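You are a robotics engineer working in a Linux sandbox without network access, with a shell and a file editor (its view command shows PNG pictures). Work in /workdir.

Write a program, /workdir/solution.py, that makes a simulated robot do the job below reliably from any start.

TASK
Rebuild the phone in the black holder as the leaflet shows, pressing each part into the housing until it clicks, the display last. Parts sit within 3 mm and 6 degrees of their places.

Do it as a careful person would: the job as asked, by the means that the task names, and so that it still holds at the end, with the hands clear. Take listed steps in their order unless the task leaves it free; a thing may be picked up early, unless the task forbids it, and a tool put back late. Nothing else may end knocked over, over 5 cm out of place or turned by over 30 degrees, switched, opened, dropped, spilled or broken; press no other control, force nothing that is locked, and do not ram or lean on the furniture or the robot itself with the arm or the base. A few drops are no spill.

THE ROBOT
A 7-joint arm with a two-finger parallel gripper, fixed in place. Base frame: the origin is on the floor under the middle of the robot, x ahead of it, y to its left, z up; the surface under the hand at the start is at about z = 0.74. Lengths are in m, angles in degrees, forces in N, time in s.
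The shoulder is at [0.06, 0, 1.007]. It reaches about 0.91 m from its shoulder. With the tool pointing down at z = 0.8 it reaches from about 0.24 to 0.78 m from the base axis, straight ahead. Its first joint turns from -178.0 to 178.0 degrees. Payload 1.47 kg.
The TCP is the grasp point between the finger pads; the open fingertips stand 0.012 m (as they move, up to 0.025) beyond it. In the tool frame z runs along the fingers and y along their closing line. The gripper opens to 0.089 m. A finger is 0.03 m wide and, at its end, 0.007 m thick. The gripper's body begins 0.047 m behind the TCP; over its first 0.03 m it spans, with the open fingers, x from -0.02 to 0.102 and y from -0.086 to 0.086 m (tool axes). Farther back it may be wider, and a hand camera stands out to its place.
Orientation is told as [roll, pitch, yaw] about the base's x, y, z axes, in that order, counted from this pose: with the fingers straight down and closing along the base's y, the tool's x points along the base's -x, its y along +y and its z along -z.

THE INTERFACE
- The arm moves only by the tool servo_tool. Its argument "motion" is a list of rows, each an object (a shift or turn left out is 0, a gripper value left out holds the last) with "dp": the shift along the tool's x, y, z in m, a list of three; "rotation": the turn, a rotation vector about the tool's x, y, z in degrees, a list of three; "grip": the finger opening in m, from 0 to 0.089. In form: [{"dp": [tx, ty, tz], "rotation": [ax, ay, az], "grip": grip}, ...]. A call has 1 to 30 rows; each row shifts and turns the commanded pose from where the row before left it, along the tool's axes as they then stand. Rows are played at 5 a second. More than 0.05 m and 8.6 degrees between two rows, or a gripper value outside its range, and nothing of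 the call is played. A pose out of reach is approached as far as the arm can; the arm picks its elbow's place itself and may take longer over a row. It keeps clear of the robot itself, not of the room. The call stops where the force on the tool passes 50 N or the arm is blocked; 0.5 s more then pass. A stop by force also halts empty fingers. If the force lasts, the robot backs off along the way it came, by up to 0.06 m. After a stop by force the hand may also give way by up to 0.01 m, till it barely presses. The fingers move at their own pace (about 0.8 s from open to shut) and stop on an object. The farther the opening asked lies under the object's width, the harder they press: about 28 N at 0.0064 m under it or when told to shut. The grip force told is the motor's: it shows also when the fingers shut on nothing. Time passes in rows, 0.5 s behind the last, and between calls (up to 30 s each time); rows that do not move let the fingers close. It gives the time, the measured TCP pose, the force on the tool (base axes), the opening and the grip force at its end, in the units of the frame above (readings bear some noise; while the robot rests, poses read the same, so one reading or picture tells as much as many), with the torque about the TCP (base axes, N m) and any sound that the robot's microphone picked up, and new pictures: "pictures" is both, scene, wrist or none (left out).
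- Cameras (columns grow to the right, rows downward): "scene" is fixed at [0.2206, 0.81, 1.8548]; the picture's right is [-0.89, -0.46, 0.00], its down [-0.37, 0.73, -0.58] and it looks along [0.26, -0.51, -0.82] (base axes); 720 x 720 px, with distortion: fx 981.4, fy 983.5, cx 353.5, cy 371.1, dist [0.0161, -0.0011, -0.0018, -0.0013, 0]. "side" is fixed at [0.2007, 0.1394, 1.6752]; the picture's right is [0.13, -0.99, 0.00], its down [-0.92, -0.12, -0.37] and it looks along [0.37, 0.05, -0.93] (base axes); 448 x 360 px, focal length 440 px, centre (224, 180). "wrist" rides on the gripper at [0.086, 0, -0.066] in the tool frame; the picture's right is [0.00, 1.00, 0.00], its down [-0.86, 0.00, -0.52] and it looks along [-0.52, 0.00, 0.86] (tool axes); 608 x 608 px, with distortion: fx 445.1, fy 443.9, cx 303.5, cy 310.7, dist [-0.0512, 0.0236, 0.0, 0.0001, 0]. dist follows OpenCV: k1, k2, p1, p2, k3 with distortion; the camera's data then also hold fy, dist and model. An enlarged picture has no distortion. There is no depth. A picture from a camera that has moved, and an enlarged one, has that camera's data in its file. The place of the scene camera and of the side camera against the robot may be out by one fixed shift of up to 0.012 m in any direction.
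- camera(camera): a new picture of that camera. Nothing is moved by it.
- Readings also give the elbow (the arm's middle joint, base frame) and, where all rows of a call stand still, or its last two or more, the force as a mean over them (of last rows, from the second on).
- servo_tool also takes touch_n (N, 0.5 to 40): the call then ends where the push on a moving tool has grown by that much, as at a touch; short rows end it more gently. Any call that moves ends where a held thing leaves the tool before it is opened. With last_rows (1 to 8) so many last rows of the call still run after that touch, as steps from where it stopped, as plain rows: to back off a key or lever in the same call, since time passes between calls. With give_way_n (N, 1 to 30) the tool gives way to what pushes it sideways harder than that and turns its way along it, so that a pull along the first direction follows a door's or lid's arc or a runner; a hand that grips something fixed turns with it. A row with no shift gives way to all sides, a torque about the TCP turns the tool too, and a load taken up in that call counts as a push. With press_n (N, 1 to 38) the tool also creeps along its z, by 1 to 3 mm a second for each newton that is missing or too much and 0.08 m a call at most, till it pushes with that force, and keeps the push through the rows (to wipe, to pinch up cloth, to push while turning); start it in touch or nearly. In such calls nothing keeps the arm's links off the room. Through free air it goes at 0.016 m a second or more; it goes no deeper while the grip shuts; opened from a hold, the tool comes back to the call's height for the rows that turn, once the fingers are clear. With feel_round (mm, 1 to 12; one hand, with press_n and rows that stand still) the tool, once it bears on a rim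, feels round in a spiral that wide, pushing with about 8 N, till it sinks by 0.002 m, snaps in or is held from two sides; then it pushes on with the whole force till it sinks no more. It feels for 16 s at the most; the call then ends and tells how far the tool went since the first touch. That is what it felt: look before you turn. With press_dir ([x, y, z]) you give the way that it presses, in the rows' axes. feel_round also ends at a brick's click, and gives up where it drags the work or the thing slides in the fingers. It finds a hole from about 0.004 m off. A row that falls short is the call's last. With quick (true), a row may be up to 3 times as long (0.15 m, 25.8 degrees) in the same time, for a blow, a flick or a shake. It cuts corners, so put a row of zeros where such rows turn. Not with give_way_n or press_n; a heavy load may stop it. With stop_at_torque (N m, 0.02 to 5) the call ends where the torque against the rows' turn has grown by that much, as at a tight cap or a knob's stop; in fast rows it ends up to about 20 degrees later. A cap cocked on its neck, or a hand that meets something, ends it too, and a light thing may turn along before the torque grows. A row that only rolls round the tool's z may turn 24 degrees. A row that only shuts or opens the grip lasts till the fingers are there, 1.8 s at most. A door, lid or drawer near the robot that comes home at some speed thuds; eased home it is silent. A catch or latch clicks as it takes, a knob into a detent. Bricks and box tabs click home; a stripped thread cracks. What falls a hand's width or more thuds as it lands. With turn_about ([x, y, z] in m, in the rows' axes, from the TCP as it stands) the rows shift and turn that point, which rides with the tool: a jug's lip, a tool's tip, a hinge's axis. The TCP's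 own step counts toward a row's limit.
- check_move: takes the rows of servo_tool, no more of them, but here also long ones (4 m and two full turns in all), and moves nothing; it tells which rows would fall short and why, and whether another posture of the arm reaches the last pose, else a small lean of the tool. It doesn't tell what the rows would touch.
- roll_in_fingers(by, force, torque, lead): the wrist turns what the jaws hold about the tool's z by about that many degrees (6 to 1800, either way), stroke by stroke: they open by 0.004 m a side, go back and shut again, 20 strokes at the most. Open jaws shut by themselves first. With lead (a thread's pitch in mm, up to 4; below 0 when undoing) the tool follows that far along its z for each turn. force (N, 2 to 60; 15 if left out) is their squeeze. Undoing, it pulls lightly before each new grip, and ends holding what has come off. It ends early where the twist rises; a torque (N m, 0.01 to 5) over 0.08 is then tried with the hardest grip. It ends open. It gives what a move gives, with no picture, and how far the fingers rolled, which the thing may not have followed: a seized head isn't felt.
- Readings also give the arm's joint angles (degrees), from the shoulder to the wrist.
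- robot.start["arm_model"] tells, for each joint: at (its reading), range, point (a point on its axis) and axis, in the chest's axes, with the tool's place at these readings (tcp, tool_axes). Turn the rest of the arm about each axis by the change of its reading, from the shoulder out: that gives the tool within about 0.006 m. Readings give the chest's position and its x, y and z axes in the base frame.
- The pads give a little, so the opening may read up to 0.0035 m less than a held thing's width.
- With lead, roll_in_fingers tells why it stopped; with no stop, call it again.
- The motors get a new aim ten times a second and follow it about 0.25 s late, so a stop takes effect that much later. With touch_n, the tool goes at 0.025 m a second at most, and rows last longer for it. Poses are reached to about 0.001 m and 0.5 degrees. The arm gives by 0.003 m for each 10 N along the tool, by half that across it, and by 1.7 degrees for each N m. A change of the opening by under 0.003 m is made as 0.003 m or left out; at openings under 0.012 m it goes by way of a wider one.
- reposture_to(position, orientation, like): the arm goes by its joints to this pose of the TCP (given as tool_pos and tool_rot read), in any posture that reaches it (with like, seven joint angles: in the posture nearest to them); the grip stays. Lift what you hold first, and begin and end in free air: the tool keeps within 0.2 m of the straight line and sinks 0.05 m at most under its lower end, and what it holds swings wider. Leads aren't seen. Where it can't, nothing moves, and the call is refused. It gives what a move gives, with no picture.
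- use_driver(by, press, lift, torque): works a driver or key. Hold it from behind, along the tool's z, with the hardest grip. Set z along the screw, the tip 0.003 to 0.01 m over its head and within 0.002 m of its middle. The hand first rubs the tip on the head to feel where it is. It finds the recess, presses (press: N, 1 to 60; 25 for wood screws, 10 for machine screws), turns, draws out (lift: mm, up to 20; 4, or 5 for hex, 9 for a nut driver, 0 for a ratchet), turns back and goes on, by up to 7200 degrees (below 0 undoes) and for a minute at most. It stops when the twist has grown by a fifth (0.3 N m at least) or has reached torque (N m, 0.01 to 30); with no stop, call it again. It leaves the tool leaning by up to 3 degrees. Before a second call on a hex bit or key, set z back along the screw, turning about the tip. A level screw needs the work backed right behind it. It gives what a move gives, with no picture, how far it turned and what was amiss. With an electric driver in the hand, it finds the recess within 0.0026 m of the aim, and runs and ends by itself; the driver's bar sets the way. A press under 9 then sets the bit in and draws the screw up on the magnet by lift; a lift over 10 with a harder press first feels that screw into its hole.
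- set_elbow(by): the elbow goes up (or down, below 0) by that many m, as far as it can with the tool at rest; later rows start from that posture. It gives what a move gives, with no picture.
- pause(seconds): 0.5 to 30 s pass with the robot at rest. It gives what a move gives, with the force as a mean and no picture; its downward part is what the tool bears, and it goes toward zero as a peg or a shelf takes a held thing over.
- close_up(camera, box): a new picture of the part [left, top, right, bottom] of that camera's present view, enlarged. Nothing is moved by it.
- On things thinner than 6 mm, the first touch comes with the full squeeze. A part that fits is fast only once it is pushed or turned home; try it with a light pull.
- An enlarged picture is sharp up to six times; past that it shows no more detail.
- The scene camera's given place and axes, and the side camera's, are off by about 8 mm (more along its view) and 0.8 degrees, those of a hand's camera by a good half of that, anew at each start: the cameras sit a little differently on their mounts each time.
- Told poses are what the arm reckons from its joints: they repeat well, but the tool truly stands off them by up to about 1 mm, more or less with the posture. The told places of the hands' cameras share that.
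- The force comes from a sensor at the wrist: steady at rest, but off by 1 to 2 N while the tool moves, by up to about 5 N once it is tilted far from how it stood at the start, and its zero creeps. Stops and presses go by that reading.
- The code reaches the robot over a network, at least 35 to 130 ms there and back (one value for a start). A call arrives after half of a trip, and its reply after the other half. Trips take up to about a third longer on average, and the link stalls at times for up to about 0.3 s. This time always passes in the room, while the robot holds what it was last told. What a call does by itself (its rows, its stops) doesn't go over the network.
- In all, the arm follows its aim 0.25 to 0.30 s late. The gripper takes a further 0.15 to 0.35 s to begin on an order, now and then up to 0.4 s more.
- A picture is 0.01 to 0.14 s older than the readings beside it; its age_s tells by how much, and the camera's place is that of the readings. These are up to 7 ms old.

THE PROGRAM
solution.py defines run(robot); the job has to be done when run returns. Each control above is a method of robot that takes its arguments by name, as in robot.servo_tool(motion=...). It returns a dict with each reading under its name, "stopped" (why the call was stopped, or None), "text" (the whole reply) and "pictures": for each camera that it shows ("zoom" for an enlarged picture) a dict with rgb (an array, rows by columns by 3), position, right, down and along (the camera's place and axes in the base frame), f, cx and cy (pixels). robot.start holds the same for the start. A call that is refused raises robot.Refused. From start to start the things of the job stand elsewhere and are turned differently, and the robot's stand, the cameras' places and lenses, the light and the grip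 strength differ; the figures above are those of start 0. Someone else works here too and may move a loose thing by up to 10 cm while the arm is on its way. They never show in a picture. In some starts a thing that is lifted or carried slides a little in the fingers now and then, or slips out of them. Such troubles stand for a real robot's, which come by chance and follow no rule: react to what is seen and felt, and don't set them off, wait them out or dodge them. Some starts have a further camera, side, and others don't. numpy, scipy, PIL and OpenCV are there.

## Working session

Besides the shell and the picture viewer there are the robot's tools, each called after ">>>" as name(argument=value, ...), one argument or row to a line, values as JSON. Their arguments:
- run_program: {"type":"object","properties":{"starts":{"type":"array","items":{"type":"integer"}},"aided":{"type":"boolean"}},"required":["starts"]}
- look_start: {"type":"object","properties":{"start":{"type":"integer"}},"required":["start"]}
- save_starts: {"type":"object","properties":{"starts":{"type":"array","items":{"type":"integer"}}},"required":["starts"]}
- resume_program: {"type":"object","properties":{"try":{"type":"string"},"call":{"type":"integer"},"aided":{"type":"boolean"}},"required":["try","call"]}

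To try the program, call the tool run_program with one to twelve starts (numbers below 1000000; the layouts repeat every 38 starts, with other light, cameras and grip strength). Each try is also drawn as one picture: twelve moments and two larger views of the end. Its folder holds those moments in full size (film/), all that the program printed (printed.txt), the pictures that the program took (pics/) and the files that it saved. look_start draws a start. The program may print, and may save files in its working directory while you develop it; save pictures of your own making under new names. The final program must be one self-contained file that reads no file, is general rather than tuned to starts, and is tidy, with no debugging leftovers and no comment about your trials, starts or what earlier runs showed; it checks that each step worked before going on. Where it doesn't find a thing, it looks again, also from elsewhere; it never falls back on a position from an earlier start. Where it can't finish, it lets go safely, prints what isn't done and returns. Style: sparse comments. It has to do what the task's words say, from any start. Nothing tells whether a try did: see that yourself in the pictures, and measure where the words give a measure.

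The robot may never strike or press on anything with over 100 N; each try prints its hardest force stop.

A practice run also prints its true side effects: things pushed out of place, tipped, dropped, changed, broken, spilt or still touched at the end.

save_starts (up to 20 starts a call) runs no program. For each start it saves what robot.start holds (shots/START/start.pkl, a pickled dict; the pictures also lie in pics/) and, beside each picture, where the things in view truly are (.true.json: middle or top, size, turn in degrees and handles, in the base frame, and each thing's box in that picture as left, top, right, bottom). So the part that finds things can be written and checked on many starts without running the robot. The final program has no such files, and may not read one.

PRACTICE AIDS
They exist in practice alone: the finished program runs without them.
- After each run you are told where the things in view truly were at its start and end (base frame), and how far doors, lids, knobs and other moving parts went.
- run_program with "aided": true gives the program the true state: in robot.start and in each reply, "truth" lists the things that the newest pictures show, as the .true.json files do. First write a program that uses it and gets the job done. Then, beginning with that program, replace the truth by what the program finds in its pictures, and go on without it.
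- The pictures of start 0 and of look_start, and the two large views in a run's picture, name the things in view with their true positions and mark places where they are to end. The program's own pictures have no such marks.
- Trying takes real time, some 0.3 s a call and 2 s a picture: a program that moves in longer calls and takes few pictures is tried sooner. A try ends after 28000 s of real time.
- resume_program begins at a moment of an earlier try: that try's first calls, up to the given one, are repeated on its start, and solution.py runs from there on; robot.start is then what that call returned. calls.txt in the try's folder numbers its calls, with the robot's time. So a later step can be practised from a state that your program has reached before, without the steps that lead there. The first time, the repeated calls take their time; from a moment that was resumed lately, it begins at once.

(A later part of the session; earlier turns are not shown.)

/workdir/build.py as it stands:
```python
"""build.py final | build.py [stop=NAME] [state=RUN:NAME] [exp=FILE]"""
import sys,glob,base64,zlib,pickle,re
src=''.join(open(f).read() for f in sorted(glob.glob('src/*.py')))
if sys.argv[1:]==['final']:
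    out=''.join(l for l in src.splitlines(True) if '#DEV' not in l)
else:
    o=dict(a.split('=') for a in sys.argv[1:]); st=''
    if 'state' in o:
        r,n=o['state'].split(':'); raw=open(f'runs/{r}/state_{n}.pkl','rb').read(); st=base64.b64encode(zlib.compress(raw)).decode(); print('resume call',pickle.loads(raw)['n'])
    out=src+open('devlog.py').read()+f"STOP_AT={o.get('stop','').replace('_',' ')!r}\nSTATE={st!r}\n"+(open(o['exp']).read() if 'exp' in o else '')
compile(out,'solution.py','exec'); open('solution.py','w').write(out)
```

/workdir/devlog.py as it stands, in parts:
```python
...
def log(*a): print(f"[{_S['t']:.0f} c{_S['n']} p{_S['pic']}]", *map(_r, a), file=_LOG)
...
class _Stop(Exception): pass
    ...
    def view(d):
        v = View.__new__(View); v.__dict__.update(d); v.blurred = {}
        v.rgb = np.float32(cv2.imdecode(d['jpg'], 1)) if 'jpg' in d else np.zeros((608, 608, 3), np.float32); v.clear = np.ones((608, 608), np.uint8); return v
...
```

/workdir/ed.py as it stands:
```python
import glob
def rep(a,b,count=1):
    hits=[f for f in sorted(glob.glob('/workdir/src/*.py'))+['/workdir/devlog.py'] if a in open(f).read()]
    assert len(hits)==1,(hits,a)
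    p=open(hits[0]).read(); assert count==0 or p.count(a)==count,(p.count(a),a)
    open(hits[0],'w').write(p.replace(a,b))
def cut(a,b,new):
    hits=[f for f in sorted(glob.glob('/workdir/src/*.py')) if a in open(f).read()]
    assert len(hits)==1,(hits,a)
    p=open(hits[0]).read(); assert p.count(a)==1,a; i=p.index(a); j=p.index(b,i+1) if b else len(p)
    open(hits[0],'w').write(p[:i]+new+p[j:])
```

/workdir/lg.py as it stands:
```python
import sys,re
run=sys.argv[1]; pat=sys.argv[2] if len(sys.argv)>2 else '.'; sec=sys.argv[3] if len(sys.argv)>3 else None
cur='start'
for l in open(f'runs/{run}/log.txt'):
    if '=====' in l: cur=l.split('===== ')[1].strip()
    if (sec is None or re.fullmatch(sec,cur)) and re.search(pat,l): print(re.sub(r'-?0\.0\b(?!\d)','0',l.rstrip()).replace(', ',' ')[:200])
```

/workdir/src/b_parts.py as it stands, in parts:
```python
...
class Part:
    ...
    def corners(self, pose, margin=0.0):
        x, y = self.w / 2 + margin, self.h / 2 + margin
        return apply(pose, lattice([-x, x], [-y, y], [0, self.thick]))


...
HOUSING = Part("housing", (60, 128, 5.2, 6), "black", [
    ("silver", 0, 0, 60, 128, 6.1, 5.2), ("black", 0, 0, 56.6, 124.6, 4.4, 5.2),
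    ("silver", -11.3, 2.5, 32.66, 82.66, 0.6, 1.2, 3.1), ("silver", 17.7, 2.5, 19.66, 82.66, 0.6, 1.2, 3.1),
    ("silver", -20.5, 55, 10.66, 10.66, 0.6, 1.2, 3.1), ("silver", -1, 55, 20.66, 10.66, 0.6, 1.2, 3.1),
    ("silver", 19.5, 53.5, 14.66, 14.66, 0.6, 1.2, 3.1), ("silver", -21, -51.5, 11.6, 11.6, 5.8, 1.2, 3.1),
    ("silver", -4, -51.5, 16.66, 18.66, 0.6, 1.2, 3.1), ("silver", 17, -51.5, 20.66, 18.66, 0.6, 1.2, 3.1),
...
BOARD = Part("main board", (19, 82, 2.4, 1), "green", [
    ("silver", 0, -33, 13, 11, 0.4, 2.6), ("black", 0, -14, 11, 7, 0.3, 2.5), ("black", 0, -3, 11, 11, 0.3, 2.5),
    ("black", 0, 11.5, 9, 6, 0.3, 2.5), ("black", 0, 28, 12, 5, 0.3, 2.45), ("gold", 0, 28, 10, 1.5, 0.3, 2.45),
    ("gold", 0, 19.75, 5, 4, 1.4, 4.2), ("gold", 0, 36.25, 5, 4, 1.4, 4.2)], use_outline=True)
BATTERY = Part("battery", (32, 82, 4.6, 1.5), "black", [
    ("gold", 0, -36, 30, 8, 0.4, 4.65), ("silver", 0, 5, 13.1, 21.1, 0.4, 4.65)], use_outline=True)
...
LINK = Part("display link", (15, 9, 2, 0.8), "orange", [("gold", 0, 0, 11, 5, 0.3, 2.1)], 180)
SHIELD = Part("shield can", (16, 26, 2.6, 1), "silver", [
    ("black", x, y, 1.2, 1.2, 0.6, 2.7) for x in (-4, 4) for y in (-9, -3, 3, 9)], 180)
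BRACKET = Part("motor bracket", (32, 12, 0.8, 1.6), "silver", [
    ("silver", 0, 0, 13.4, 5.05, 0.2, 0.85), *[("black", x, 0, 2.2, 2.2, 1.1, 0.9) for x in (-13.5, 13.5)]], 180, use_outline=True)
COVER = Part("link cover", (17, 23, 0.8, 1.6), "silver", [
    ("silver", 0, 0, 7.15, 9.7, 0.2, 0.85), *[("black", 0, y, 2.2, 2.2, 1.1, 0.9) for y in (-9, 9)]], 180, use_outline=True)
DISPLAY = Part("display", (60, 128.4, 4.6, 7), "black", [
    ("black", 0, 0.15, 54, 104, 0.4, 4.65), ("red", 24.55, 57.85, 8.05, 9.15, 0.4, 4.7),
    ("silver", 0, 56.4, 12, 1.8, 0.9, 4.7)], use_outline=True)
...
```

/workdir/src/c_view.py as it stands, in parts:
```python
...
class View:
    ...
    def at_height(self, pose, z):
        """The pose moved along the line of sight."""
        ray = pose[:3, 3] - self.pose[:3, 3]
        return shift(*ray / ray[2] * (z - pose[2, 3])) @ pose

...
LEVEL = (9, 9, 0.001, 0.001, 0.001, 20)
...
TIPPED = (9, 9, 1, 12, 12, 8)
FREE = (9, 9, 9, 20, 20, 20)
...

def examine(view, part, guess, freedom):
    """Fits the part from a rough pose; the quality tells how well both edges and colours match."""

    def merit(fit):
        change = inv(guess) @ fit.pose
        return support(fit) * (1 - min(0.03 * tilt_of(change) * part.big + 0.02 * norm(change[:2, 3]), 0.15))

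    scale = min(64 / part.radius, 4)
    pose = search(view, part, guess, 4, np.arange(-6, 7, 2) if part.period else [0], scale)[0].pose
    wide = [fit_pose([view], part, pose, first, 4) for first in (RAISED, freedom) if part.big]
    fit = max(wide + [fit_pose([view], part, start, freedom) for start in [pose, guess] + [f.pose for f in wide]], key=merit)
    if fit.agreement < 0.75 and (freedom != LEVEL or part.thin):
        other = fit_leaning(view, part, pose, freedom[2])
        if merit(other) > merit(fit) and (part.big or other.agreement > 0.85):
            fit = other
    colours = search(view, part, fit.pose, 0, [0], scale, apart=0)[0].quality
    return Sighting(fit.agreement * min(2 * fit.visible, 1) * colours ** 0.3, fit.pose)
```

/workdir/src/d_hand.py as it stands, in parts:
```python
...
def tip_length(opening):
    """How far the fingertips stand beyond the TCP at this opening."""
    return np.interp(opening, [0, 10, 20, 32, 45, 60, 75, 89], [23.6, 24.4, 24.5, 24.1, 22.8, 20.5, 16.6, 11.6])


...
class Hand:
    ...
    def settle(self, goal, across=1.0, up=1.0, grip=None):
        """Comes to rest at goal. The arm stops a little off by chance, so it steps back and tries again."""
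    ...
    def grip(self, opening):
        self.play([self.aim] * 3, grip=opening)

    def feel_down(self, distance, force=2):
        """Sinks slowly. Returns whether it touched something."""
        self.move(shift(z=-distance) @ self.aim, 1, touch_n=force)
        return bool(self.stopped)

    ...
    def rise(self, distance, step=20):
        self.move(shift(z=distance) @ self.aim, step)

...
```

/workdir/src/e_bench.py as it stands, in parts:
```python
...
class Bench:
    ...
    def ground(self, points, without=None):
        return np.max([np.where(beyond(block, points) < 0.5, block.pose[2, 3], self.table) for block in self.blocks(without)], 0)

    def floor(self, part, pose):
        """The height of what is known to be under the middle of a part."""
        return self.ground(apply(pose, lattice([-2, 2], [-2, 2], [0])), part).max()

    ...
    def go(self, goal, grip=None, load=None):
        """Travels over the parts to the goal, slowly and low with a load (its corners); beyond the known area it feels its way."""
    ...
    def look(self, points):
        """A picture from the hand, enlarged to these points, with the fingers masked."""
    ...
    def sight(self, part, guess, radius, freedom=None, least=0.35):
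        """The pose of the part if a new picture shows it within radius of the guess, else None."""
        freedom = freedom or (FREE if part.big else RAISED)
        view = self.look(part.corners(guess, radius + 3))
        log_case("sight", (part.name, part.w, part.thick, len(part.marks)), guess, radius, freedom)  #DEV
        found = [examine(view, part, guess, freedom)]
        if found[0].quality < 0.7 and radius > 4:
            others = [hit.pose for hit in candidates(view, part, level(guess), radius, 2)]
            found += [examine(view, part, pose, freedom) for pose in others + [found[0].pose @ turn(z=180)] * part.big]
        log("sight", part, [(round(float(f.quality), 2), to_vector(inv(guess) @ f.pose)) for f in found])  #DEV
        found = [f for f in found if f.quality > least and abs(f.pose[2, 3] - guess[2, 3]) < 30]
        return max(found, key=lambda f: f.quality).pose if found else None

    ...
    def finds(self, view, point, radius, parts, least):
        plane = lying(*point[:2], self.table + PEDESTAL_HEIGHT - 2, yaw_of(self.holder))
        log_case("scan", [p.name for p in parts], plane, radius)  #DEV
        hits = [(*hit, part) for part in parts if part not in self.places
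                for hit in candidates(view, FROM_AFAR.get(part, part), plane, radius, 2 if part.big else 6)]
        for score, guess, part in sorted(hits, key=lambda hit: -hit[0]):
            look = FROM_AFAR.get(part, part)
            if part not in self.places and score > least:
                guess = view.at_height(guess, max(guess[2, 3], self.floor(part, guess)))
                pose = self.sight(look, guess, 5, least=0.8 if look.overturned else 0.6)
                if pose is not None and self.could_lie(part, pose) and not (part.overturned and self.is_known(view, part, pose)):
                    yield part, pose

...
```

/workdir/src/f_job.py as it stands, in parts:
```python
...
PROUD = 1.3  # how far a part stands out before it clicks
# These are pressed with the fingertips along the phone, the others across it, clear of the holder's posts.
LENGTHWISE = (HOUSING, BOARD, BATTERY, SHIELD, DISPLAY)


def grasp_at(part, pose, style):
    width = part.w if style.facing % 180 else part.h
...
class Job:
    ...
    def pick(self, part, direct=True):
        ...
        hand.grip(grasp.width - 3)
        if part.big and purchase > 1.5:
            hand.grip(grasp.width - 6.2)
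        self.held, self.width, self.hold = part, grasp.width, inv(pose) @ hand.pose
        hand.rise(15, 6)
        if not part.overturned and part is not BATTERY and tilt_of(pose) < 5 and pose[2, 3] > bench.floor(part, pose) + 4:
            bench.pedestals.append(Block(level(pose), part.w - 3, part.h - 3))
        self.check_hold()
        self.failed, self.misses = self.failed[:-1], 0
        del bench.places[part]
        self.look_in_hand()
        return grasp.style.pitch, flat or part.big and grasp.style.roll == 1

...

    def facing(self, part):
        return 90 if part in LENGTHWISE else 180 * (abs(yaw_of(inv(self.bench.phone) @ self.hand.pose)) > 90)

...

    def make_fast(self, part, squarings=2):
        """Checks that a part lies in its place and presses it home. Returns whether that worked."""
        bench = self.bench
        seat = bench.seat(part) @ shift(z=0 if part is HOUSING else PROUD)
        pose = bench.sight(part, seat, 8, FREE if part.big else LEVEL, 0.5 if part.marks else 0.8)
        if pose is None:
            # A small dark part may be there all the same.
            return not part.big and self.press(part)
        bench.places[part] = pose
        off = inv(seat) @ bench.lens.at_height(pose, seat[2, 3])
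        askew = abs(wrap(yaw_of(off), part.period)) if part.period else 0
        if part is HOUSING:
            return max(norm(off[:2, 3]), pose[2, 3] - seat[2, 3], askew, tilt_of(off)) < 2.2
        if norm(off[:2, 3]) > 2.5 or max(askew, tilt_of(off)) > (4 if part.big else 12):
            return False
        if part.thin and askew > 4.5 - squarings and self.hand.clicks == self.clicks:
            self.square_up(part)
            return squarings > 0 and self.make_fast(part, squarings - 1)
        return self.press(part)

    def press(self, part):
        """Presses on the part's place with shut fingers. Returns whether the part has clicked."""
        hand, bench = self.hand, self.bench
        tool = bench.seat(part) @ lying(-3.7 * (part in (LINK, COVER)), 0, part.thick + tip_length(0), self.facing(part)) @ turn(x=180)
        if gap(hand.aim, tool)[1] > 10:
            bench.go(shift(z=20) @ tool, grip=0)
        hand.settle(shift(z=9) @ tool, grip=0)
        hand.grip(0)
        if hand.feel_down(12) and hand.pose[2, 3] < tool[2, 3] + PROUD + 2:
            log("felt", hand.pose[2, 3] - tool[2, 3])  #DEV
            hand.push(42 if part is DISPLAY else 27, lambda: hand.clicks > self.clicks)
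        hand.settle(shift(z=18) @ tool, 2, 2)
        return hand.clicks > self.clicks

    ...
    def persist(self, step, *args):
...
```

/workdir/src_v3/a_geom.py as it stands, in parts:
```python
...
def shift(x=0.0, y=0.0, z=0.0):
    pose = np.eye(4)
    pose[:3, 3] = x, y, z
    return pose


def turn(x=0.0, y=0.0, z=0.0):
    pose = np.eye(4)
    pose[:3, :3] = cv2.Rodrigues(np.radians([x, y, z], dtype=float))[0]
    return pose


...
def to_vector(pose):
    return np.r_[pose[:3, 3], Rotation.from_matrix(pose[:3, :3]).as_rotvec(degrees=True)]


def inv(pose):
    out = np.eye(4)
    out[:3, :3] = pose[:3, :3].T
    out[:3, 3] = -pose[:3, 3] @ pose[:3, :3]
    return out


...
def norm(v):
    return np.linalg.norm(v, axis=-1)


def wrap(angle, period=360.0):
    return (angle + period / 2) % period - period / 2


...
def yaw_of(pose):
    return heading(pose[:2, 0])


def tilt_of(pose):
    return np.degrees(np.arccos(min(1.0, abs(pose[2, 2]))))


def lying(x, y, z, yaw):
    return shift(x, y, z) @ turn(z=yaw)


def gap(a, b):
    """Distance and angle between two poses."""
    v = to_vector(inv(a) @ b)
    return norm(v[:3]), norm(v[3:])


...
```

```bash
cd /workdir && cat > e.py <<'E'
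from ed import *
cut('    def facing(self, part):','    def make_fast','''    def stand_over(self, part, opening):
        """Brings the fingertips over the part's place, clear of the posts. Returns the pose in which they meet its top."""
        hand, bench = self.hand, self.bench
        facing = 90 if part in LENGTHWISE else 180 * (abs(yaw_of(inv(bench.phone) @ hand.pose)) > 90)
        tool = bench.seat(part) @ lying(-3.7 * (part in (LINK, COVER)), 0, part.thick + tip_length(opening), facing) @ turn(x=180)
        if gap(hand.aim, tool)[1] > 10:
            bench.go(shift(z=20) @ tool, grip=opening)
        hand.settle(shift(z=9) @ tool, 0.5 if opening else 1, grip=opening)
        hand.grip(opening)
        return tool

    def square_up(self, part):
        """Straightens a part that lies askew in its place by closing the fingers on it."""
        hand, width = self.hand, part.w if part in LENGTHWISE else part.h
        self.stand_over(part, width + 9)
        hand.feel_down(12)
        hand.grip(width - 1.5)
        log("squared", hand.tip - self.bench.phone[2, 3], hand.opening, hand.squeeze)  #DEV
        hand.grip(width + 4)
        hand.rise(12, 6)

''')
cut('''        tool = bench.seat(part) @ lying(-3.7 * (part in (LINK, COVER)), 0, part.thick + tip_length(0), self.facing(part))''','''        if hand.feel_down(12) and''','''        tool = self.stand_over(part, 0)
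''')
rep('''        """Presses on the part's place with shut fingers. Returns whether the part has clicked."""
        hand, bench = self.hand, self.bench
        tool = self.stand_over(part, 0)
''','''        """Presses on the part's place with shut fingers. Returns whether the part has clicked."""
        hand, tool = self.hand, self.stand_over(part, 0)
''')
E
python e.py
cat > x3.py <<'E'

def experiment(job):
    h, b = job.hand, job.bench
    real = Job.make_fast; rng = np.random.default_rng(); h.chance = rng
    def seen(part):
        seat = b.seat(part) @ shift(z=PROUD); p = b.sight(part, seat, 8, LEVEL, 0.5)
        return None if p is None else to_vector(inv(seat) @ p)[[0, 1, 5]]
    def make_fast(self, part, squarings=2):
        log('SQ laid', part, seen(part))
        for i in range(8 if part in (LINK, COVER) else 2):
            if h.clicks > job.clicks: log('SQ clicked'); break
            if squarings < 2: break
            keep = b.phone; s = b.seat(part); b.phone = s @ lying(0, 0, 0, rng.choice([-1, 1]) * rng.uniform(5, 9)) @ inv(s) @ keep
            job.square_up(part); b.phone = keep; a = seen(part)
            if a is None: break
            job.square_up(part); log('SQ', part, a, seen(part))
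        return real(self, part, squarings)
    Job.make_fast = make_fast
    for part in (LINK, SHIELD, BRACKET, COVER):
        job.persist(job.install, part); h.grip(40); log('SQ final', seen(part))
E
python build.py state=032_start8:display_link exp=x3.py
```

```text
resume call 389
```

>>> resume_program(
  try="032_start8",
  call=389,
)

```text
start 8: the program ran to its end; ended at 984 s after 328 calls; force stops 0; side effects: none; picture: runs/038_start8/film.png
truly, at the start (base frame, m): phone housing middle [0.636, 0.363, 0.755], turned -93.0 degrees; main board middle [0.654, 0.517, 0.754], turned -93.0 degrees; flat battery middle [0.77, 0.13, 0.742], turned 139.0 degrees; main camera middle [0.653, 0.034, 0.754], turned -86.0 degrees; earpiece middle [0.583, 0.036, 0.754], turned -96.0 degrees; selfie camera middle [0.651, -0.021, 0.754], turned -97.0 degrees; loudspeaker middle [0.5, 0.118, 0.754], turned -87.0 degrees; charging module middle [0.498, 0.048, 0.754], turned -98.0 degrees; vibration motor middle [0.581, -0.019, 0.754], turned -92.0 degrees; shield can middle [0.51, 0.364, 0.753], turned -91.0 degrees; display link middle [0.515, 0.419, 0.753], turned -100.0 degrees; link cover middle [0.52, 0.473, 0.752], turned -92.0 degrees; motor bracket middle [0.525, 0.533, 0.752], turned -99.0 degrees; display panel middle [0.625, 0.117, 0.752], turned -94.0 degrees
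truly, at the end (base frame, m): phone housing middle [0.66, 0.24, 0.757], turned -90.0 degrees; main board middle [0.663, 0.223, 0.758], turned -90.0 degrees; flat battery middle [0.663, 0.252, 0.758], turned -90.0 degrees; main camera middle [0.714, 0.221, 0.758], turned 90.0 degrees; earpiece middle [0.715, 0.241, 0.758], turned -90.0 degrees; selfie camera middle [0.715, 0.261, 0.758], turned 89.0 degrees; loudspeaker middle [0.609, 0.223, 0.758], turned -90.0 degrees; charging module middle [0.609, 0.244, 0.758], turned -90.0 degrees; vibration motor middle [0.609, 0.261, 0.758], turned -2.0 degrees; shield can middle [0.655, 0.223, 0.76], turned -90.0 degrees; display link middle [0.691, 0.223, 0.759], turned -97.0 degrees; link cover middle [0.691, 0.223, 0.761], turned -82.0 degrees; motor bracket middle [0.609, 0.251, 0.76], turned -91.0 degrees; display panel middle [0.625, 0.117, 0.752], turned -94.0 degrees; small parts board middle [0.579, 0.056, 0.746], turned -92.0 degrees; large parts board middle [0.598, 0.442, 0.746], turned -95.0 degrees
```

```bash
cd /workdir && python lg.py 038_start8 'SQ|squared|put|TROUBLE|felt|push' ; grep -n snap runs/038_start8/moves.txt | cut -c1-200
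```

```text
[564 c416 p6] put [0 0.4 3.71 0 0.1 -0.01]
[567 c419 p7] SQ laid display link [0.62 0.33 -0.14]
[575 c423 p7] squared 5.99 6.8 0.1
[585 c430 p8] squared 6.03 7.6 0.1
[588 c433 p9] SQ display link [-0.94 0.47 -6.77] [-0.89 0.12 -6.77]
[588 c433 p9] SQ clicked
[594 c437 p10] felt 0.4
[594 c437 p10] push [-0.11 -0.26 0 0.15 -0.07 0.02] [-0.8 -0.7 1.8] True
[598 c441 p11] SQ final [-1.03 0.05 -6.73]
[646 c478 p18] put [-0.47 0 4.95 -0.4 0.1 0.07]
[649 c481 p19] SQ laid shield can [-0.24 -0.43 0.16]
[658 c486 p19] squared 7.24 14.4 0.3
[668 c493 p20] squared 6.84 14.4 0.1
[671 c496 p21] SQ shield can [-0.19 -0.21 -8.01] [0.31 -0.3 -0.12]
[678 c500 p21] squared 6.82 14.4 0.3
[689 c507 p22] squared 7.19 14.8 0.2
[691 c510 p23] SQ shield can [0.1 -0.87 7.48] [0.29 -0.35 0.23]
[697 c514 p24] felt 2.11
[701 c517 p24] push [0.28 -0.36 2.0 0.03 0.15 -0.06] [-4.83 -2.26 12.38] True
[705 c521 p25] SQ final [0.29 0.65 0.17]
[746 c552 p32] put [0.18 0.2 6.03 -0.1 0 -0.18]
[749 c555 p33] SQ laid motor bracket [0.15 0.59 -0.51]
[762 c562 p33] squared 6.82 10.4 0.3
[777 c572 p34] squared 7.05 10.4 0.1
[780 c575 p35] SQ motor bracket [0.15 0.36 6.25] [0.26 0.16 1.54]
[787 c579 p35] squared 7.05 10.4 0.1
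[801 c589 p36] squared 6.77 10.4 0.1
[804 c592 p37] SQ motor bracket [0.56 0.43 -2.48] [0.37 0.68 -1.02]
[810 c596 p38] felt 0.37
[810 c596 p38] push [-0.05 -0.01 0 -0.33 0.07 0.08] [-0.5 -1.0 1.4] True
[814 c600 p39] SQ final [1.51 0.2 -1.08]
[853 c629 p46] put [-0.54 0.2 4.63 0.2 0 -0.17]
[856 c632 p47] SQ laid link cover [1.27 0.58 -3.61]
[864 c636 p47] squared 6.25 21.2 1.1
[878 c645 p48] squared 5.96 21.6 0.9
[880 c648 p49] SQ link cover [0.46 -0.1 0.81] [0.17 0.47 0.61]
[889 c653 p49] squared 6.09 21.6 0.5
[899 c660 p50] squared 6.07 22.0 0.4
[902 c663 p51] SQ link cover [0.07 0.45 -3.74] [-0.36 0.38 0.8]
[909 c667 p51] squared 6.02 22.0 0.3
[922 c676 p52] squared 5.74 22.0 0.3
[925 c679 p53] SQ link cover [0.05 0.16 -2.13] [0.11 0.45 0.67]
[933 c683 p53] squared 6.41 21.2 0.1
[946 c692 p54] squared 5.75 23.2 4.1
[949 c695 p55] SQ link cover [0.03 -0.19 -6.63] [0.13 -0.1 0.55]
[957 c699 p55] squared 6.04 21.6 0.4
[971 c706 p56] squared 6.49 21.6 0
[974 c709 p57] SQ link cover [-1.13 -0.06 7.93] [-0.62 0.22 8.61]
[974 c709 p57] SQ clicked
[980 c713 p58] felt 0.17
[980 c713 p58] push [0.02 -0.2 0 0.08 0 -0.05] [-0.4 -1.2 1.6] True
[984 c717 p59] SQ final [-0.51 0.09 7.76]
28:[574.9 c423] [690.6 227.4 785.4] tip 761.19 tw 64 F [-0.78 -0.77  1.72] g 6.8 0.1 [  9  53  17  69 -16  60 -56] snap 
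105:[700.7 c517] [655.3 223.8 784.8] tip 761.17 tw -20 F [-4.83 -2.26 12.38] g 0.0 21.6 [19 44  2 84 -2 52 22] snap 
170:[809.8 c596] [608.8 252.4 785.3] tip 761.62 tw -115 F [-0.5 -1.   1.4] g 0.0 20.7 [ 36  39 -14  93  12  49 108] snap stopped in row 12: the force on the tool changed by as much as was ask
256:[956.7 c699] [689.8 227.4 786. ] tip 761.47 tw 78 F [ 0.23 -1.38  2.26] g 21.6 0.4 [  7  53  20  70 -18  59 -69] snap 
```

```bash
cd /workdir && cat > e.py <<'E'
from ed import *
rep('def examine(view, part, guess, freedom):','def examine(view, part, guess, freedom, may_lean=True):')
rep('if fit.agreement < 0.75 and (freedom != LEVEL or part.thin):','if may_lean and fit.agreement < 0.75 and (freedom != LEVEL or part.thin):')
rep('''        found = [examine(view, part, guess, freedom)]
''','''        may_lean = freedom in (FREE, TIPPED) or self.ground(part.corners(guess, 4), part).max() > self.table
        found = [examine(view, part, guess, freedom, may_lean)]
''')
rep('found += [examine(view, part, pose, freedom) for pose in','found += [examine(view, part, pose, freedom, may_lean) for pose in')
rep('''                guess = view.at_height(guess, max(guess[2, 3], self.floor(part, guess)))
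                pose = self.sight(look, guess, 5, least=0.8 if look.overturned else 0.6)
''','''                floor = self.floor(part, guess)
                if floor > guess[2, 3] or floor == self.table and not part.big:
                    guess = view.at_height(guess, floor)
                pose = self.sight(look, guess, 5, least=0.72 if look.overturned else 0.6)
''')
cut('''        if norm(off[:2, 3]) > 2.5 or max(askew, tilt_of(off)) > (4 if part.big else 12):''','''    def press(self, part):''','''        spread = abs(part.corners(off)[:, :2]).max(0) - [part.w / 2, part.h / 2]
        if part.thin and askew > 2.5 and squarings and spread[int(part not in LENGTHWISE)] < 4:
            self.square_up(part)
            return self.make_fast(part, squarings - 1)
        # Only a pocket keeps a part from clicking in askew.
        most = 4 if part.big else 5.5 if part.thin else 12
        return norm(off[:2, 3]) < 2.5 and askew < most and tilt_of(off) < (4 if part.big else 12) and self.press(part)

''')
rep('self.failed, self.misses = self.failed[:-1], 0','self.failed, self.misses, self.clicks = self.failed[:-1], 0, hand.clicks')
E
python e.py; grep -n "thin" src/*.py
```

```text
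src/a_geom.py:17:    """A search of the whole bench found nothing."""
src/b_parts.py:48:        self.big, self.thin = self.h > 60, self.thick < 3
src/b_parts.py:121:    sizes += [(a, part.thick, b, 0.4) for a, b in {(part.w, part.h), (part.h, part.w)} if not (part.thin or part.big)]
src/c_view.py:59:    """Looks for each of the part's edges within reach of where this pose puts it."""
src/c_view.py:242:    if may_lean and fit.agreement < 0.75 and (freedom != LEVEL or part.thin):
src/d_hand.py:136:        """Sinks slowly. Returns whether it touched something."""
src/e_bench.py:4:# Something that stands on the table: the pose of its top and its size.
src/e_bench.py:35:def blobs(mask, thinnest, least):
src/e_bench.py:37:    mask = cv2.morphologyEx(np.uint8(mask), cv2.MORPH_OPEN, np.ones((thinnest, thinnest), np.uint8))
src/e_bench.py:105:        """Maps how far each point lies beyond the holder and the trays, where tall things may stand."""
src/e_bench.py:194:        """The pose of the part if a new picture shows it within radius of the guess, else None."""
src/e_bench.py:207:    def scan(self, point, radius, parts, within=None):
src/e_bench.py:210:        if within:
src/e_bench.py:211:            view.clear &= view.covered(corners_of(within))
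src/e_bench.py:236:        things = {HOLDER: self.holder, **self.places, **{part: self.seat(part) for part in self.fitted}}.items()
src/e_bench.py:237:        patches = [Block(at @ shift(m.x, m.y, m.z), m.w, m.h) for part, at in things for m in part.marks if m.colour == face.colour]
src/e_bench.py:238:        patches += [block_of(part, at) for part, at in things if part.colour == face.colour]
src/f_job.py:39:    return -2.0 if part.thin else -0.5
src/f_job.py:54:    return 80 if part.thin else 30
src/f_job.py:152:    def at_seat(self, part, within):
src/f_job.py:154:        return not part.overturned and norm(bench.places[part][:2, 3] - bench.seat(part)[:2, 3]) < within
src/f_job.py:190:        if hand.feel_down(10 + 2 * part.thin) and not part.thin:
src/f_job.py:240:            raise Trouble(f"something is in the fingers' way at the {part}")
src/f_job.py:281:            raise Trouble(f"there was nothing to lay the {part} on")
src/f_job.py:374:        if part.thin and askew > 2.5 and squarings and spread[int(part not in LENGTHWISE)] < 4:
src/f_job.py:378:        most = 4 if part.big else 5.5 if part.thin else 12
```

```bash
cd /workdir && cat > e.py <<'E'
from ed import *
cut('''    def make_fast(self, part, squarings=2):''','''    def press(self, part):''','''    def make_fast(self, part, squarings=2):
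        """Checks that a part lies in its place and presses it home. Returns whether that worked."""
        bench = self.bench
        seat = bench.seat(part) @ shift(z=0 if part is HOUSING else PROUD)
        pose = bench.sight(part, seat, 8, FREE if part.big else LEVEL, 0.5 if part.marks else 0.8)
        if pose is None:
            # A dark module may be in its pocket all the same.
            return not (part.big or part.thin) and self.press(part)
        bench.places[part] = pose
        off = inv(seat) @ bench.lens.at_height(pose, seat[2, 3])
        askew = abs(wrap(yaw_of(off), part.period)) if part.period else 0
        if part is HOUSING:
            return max(norm(off[:2, 3]), pose[2, 3] - seat[2, 3], askew, tilt_of(off)) < 2.2
        if part in POCKETLESS and askew > (2.5 if squarings else 5.5):
            sticks_out = abs(part.corners(off)[:, :2]).max(0) - [part.w / 2, part.h / 2]
            if not squarings or sticks_out.max() > 4:
                return False
            self.square_up(part)
            return self.make_fast(part, squarings - 1)
        return norm(off[:2, 3]) < 2.5 and max(askew, tilt_of(off)) < (4 if part.big else 12) and self.press(part)

''')
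rep('''LENGTHWISE = (HOUSING, BOARD, BATTERY, SHIELD, DISPLAY)
''','''LENGTHWISE = (HOUSING, BOARD, BATTERY, SHIELD, DISPLAY)
# These would click in even when askew.
POCKETLESS = (LINK, SHIELD, BRACKET, COVER)
''')
E
python e.py; python build.py
```

```text
(no output)
```

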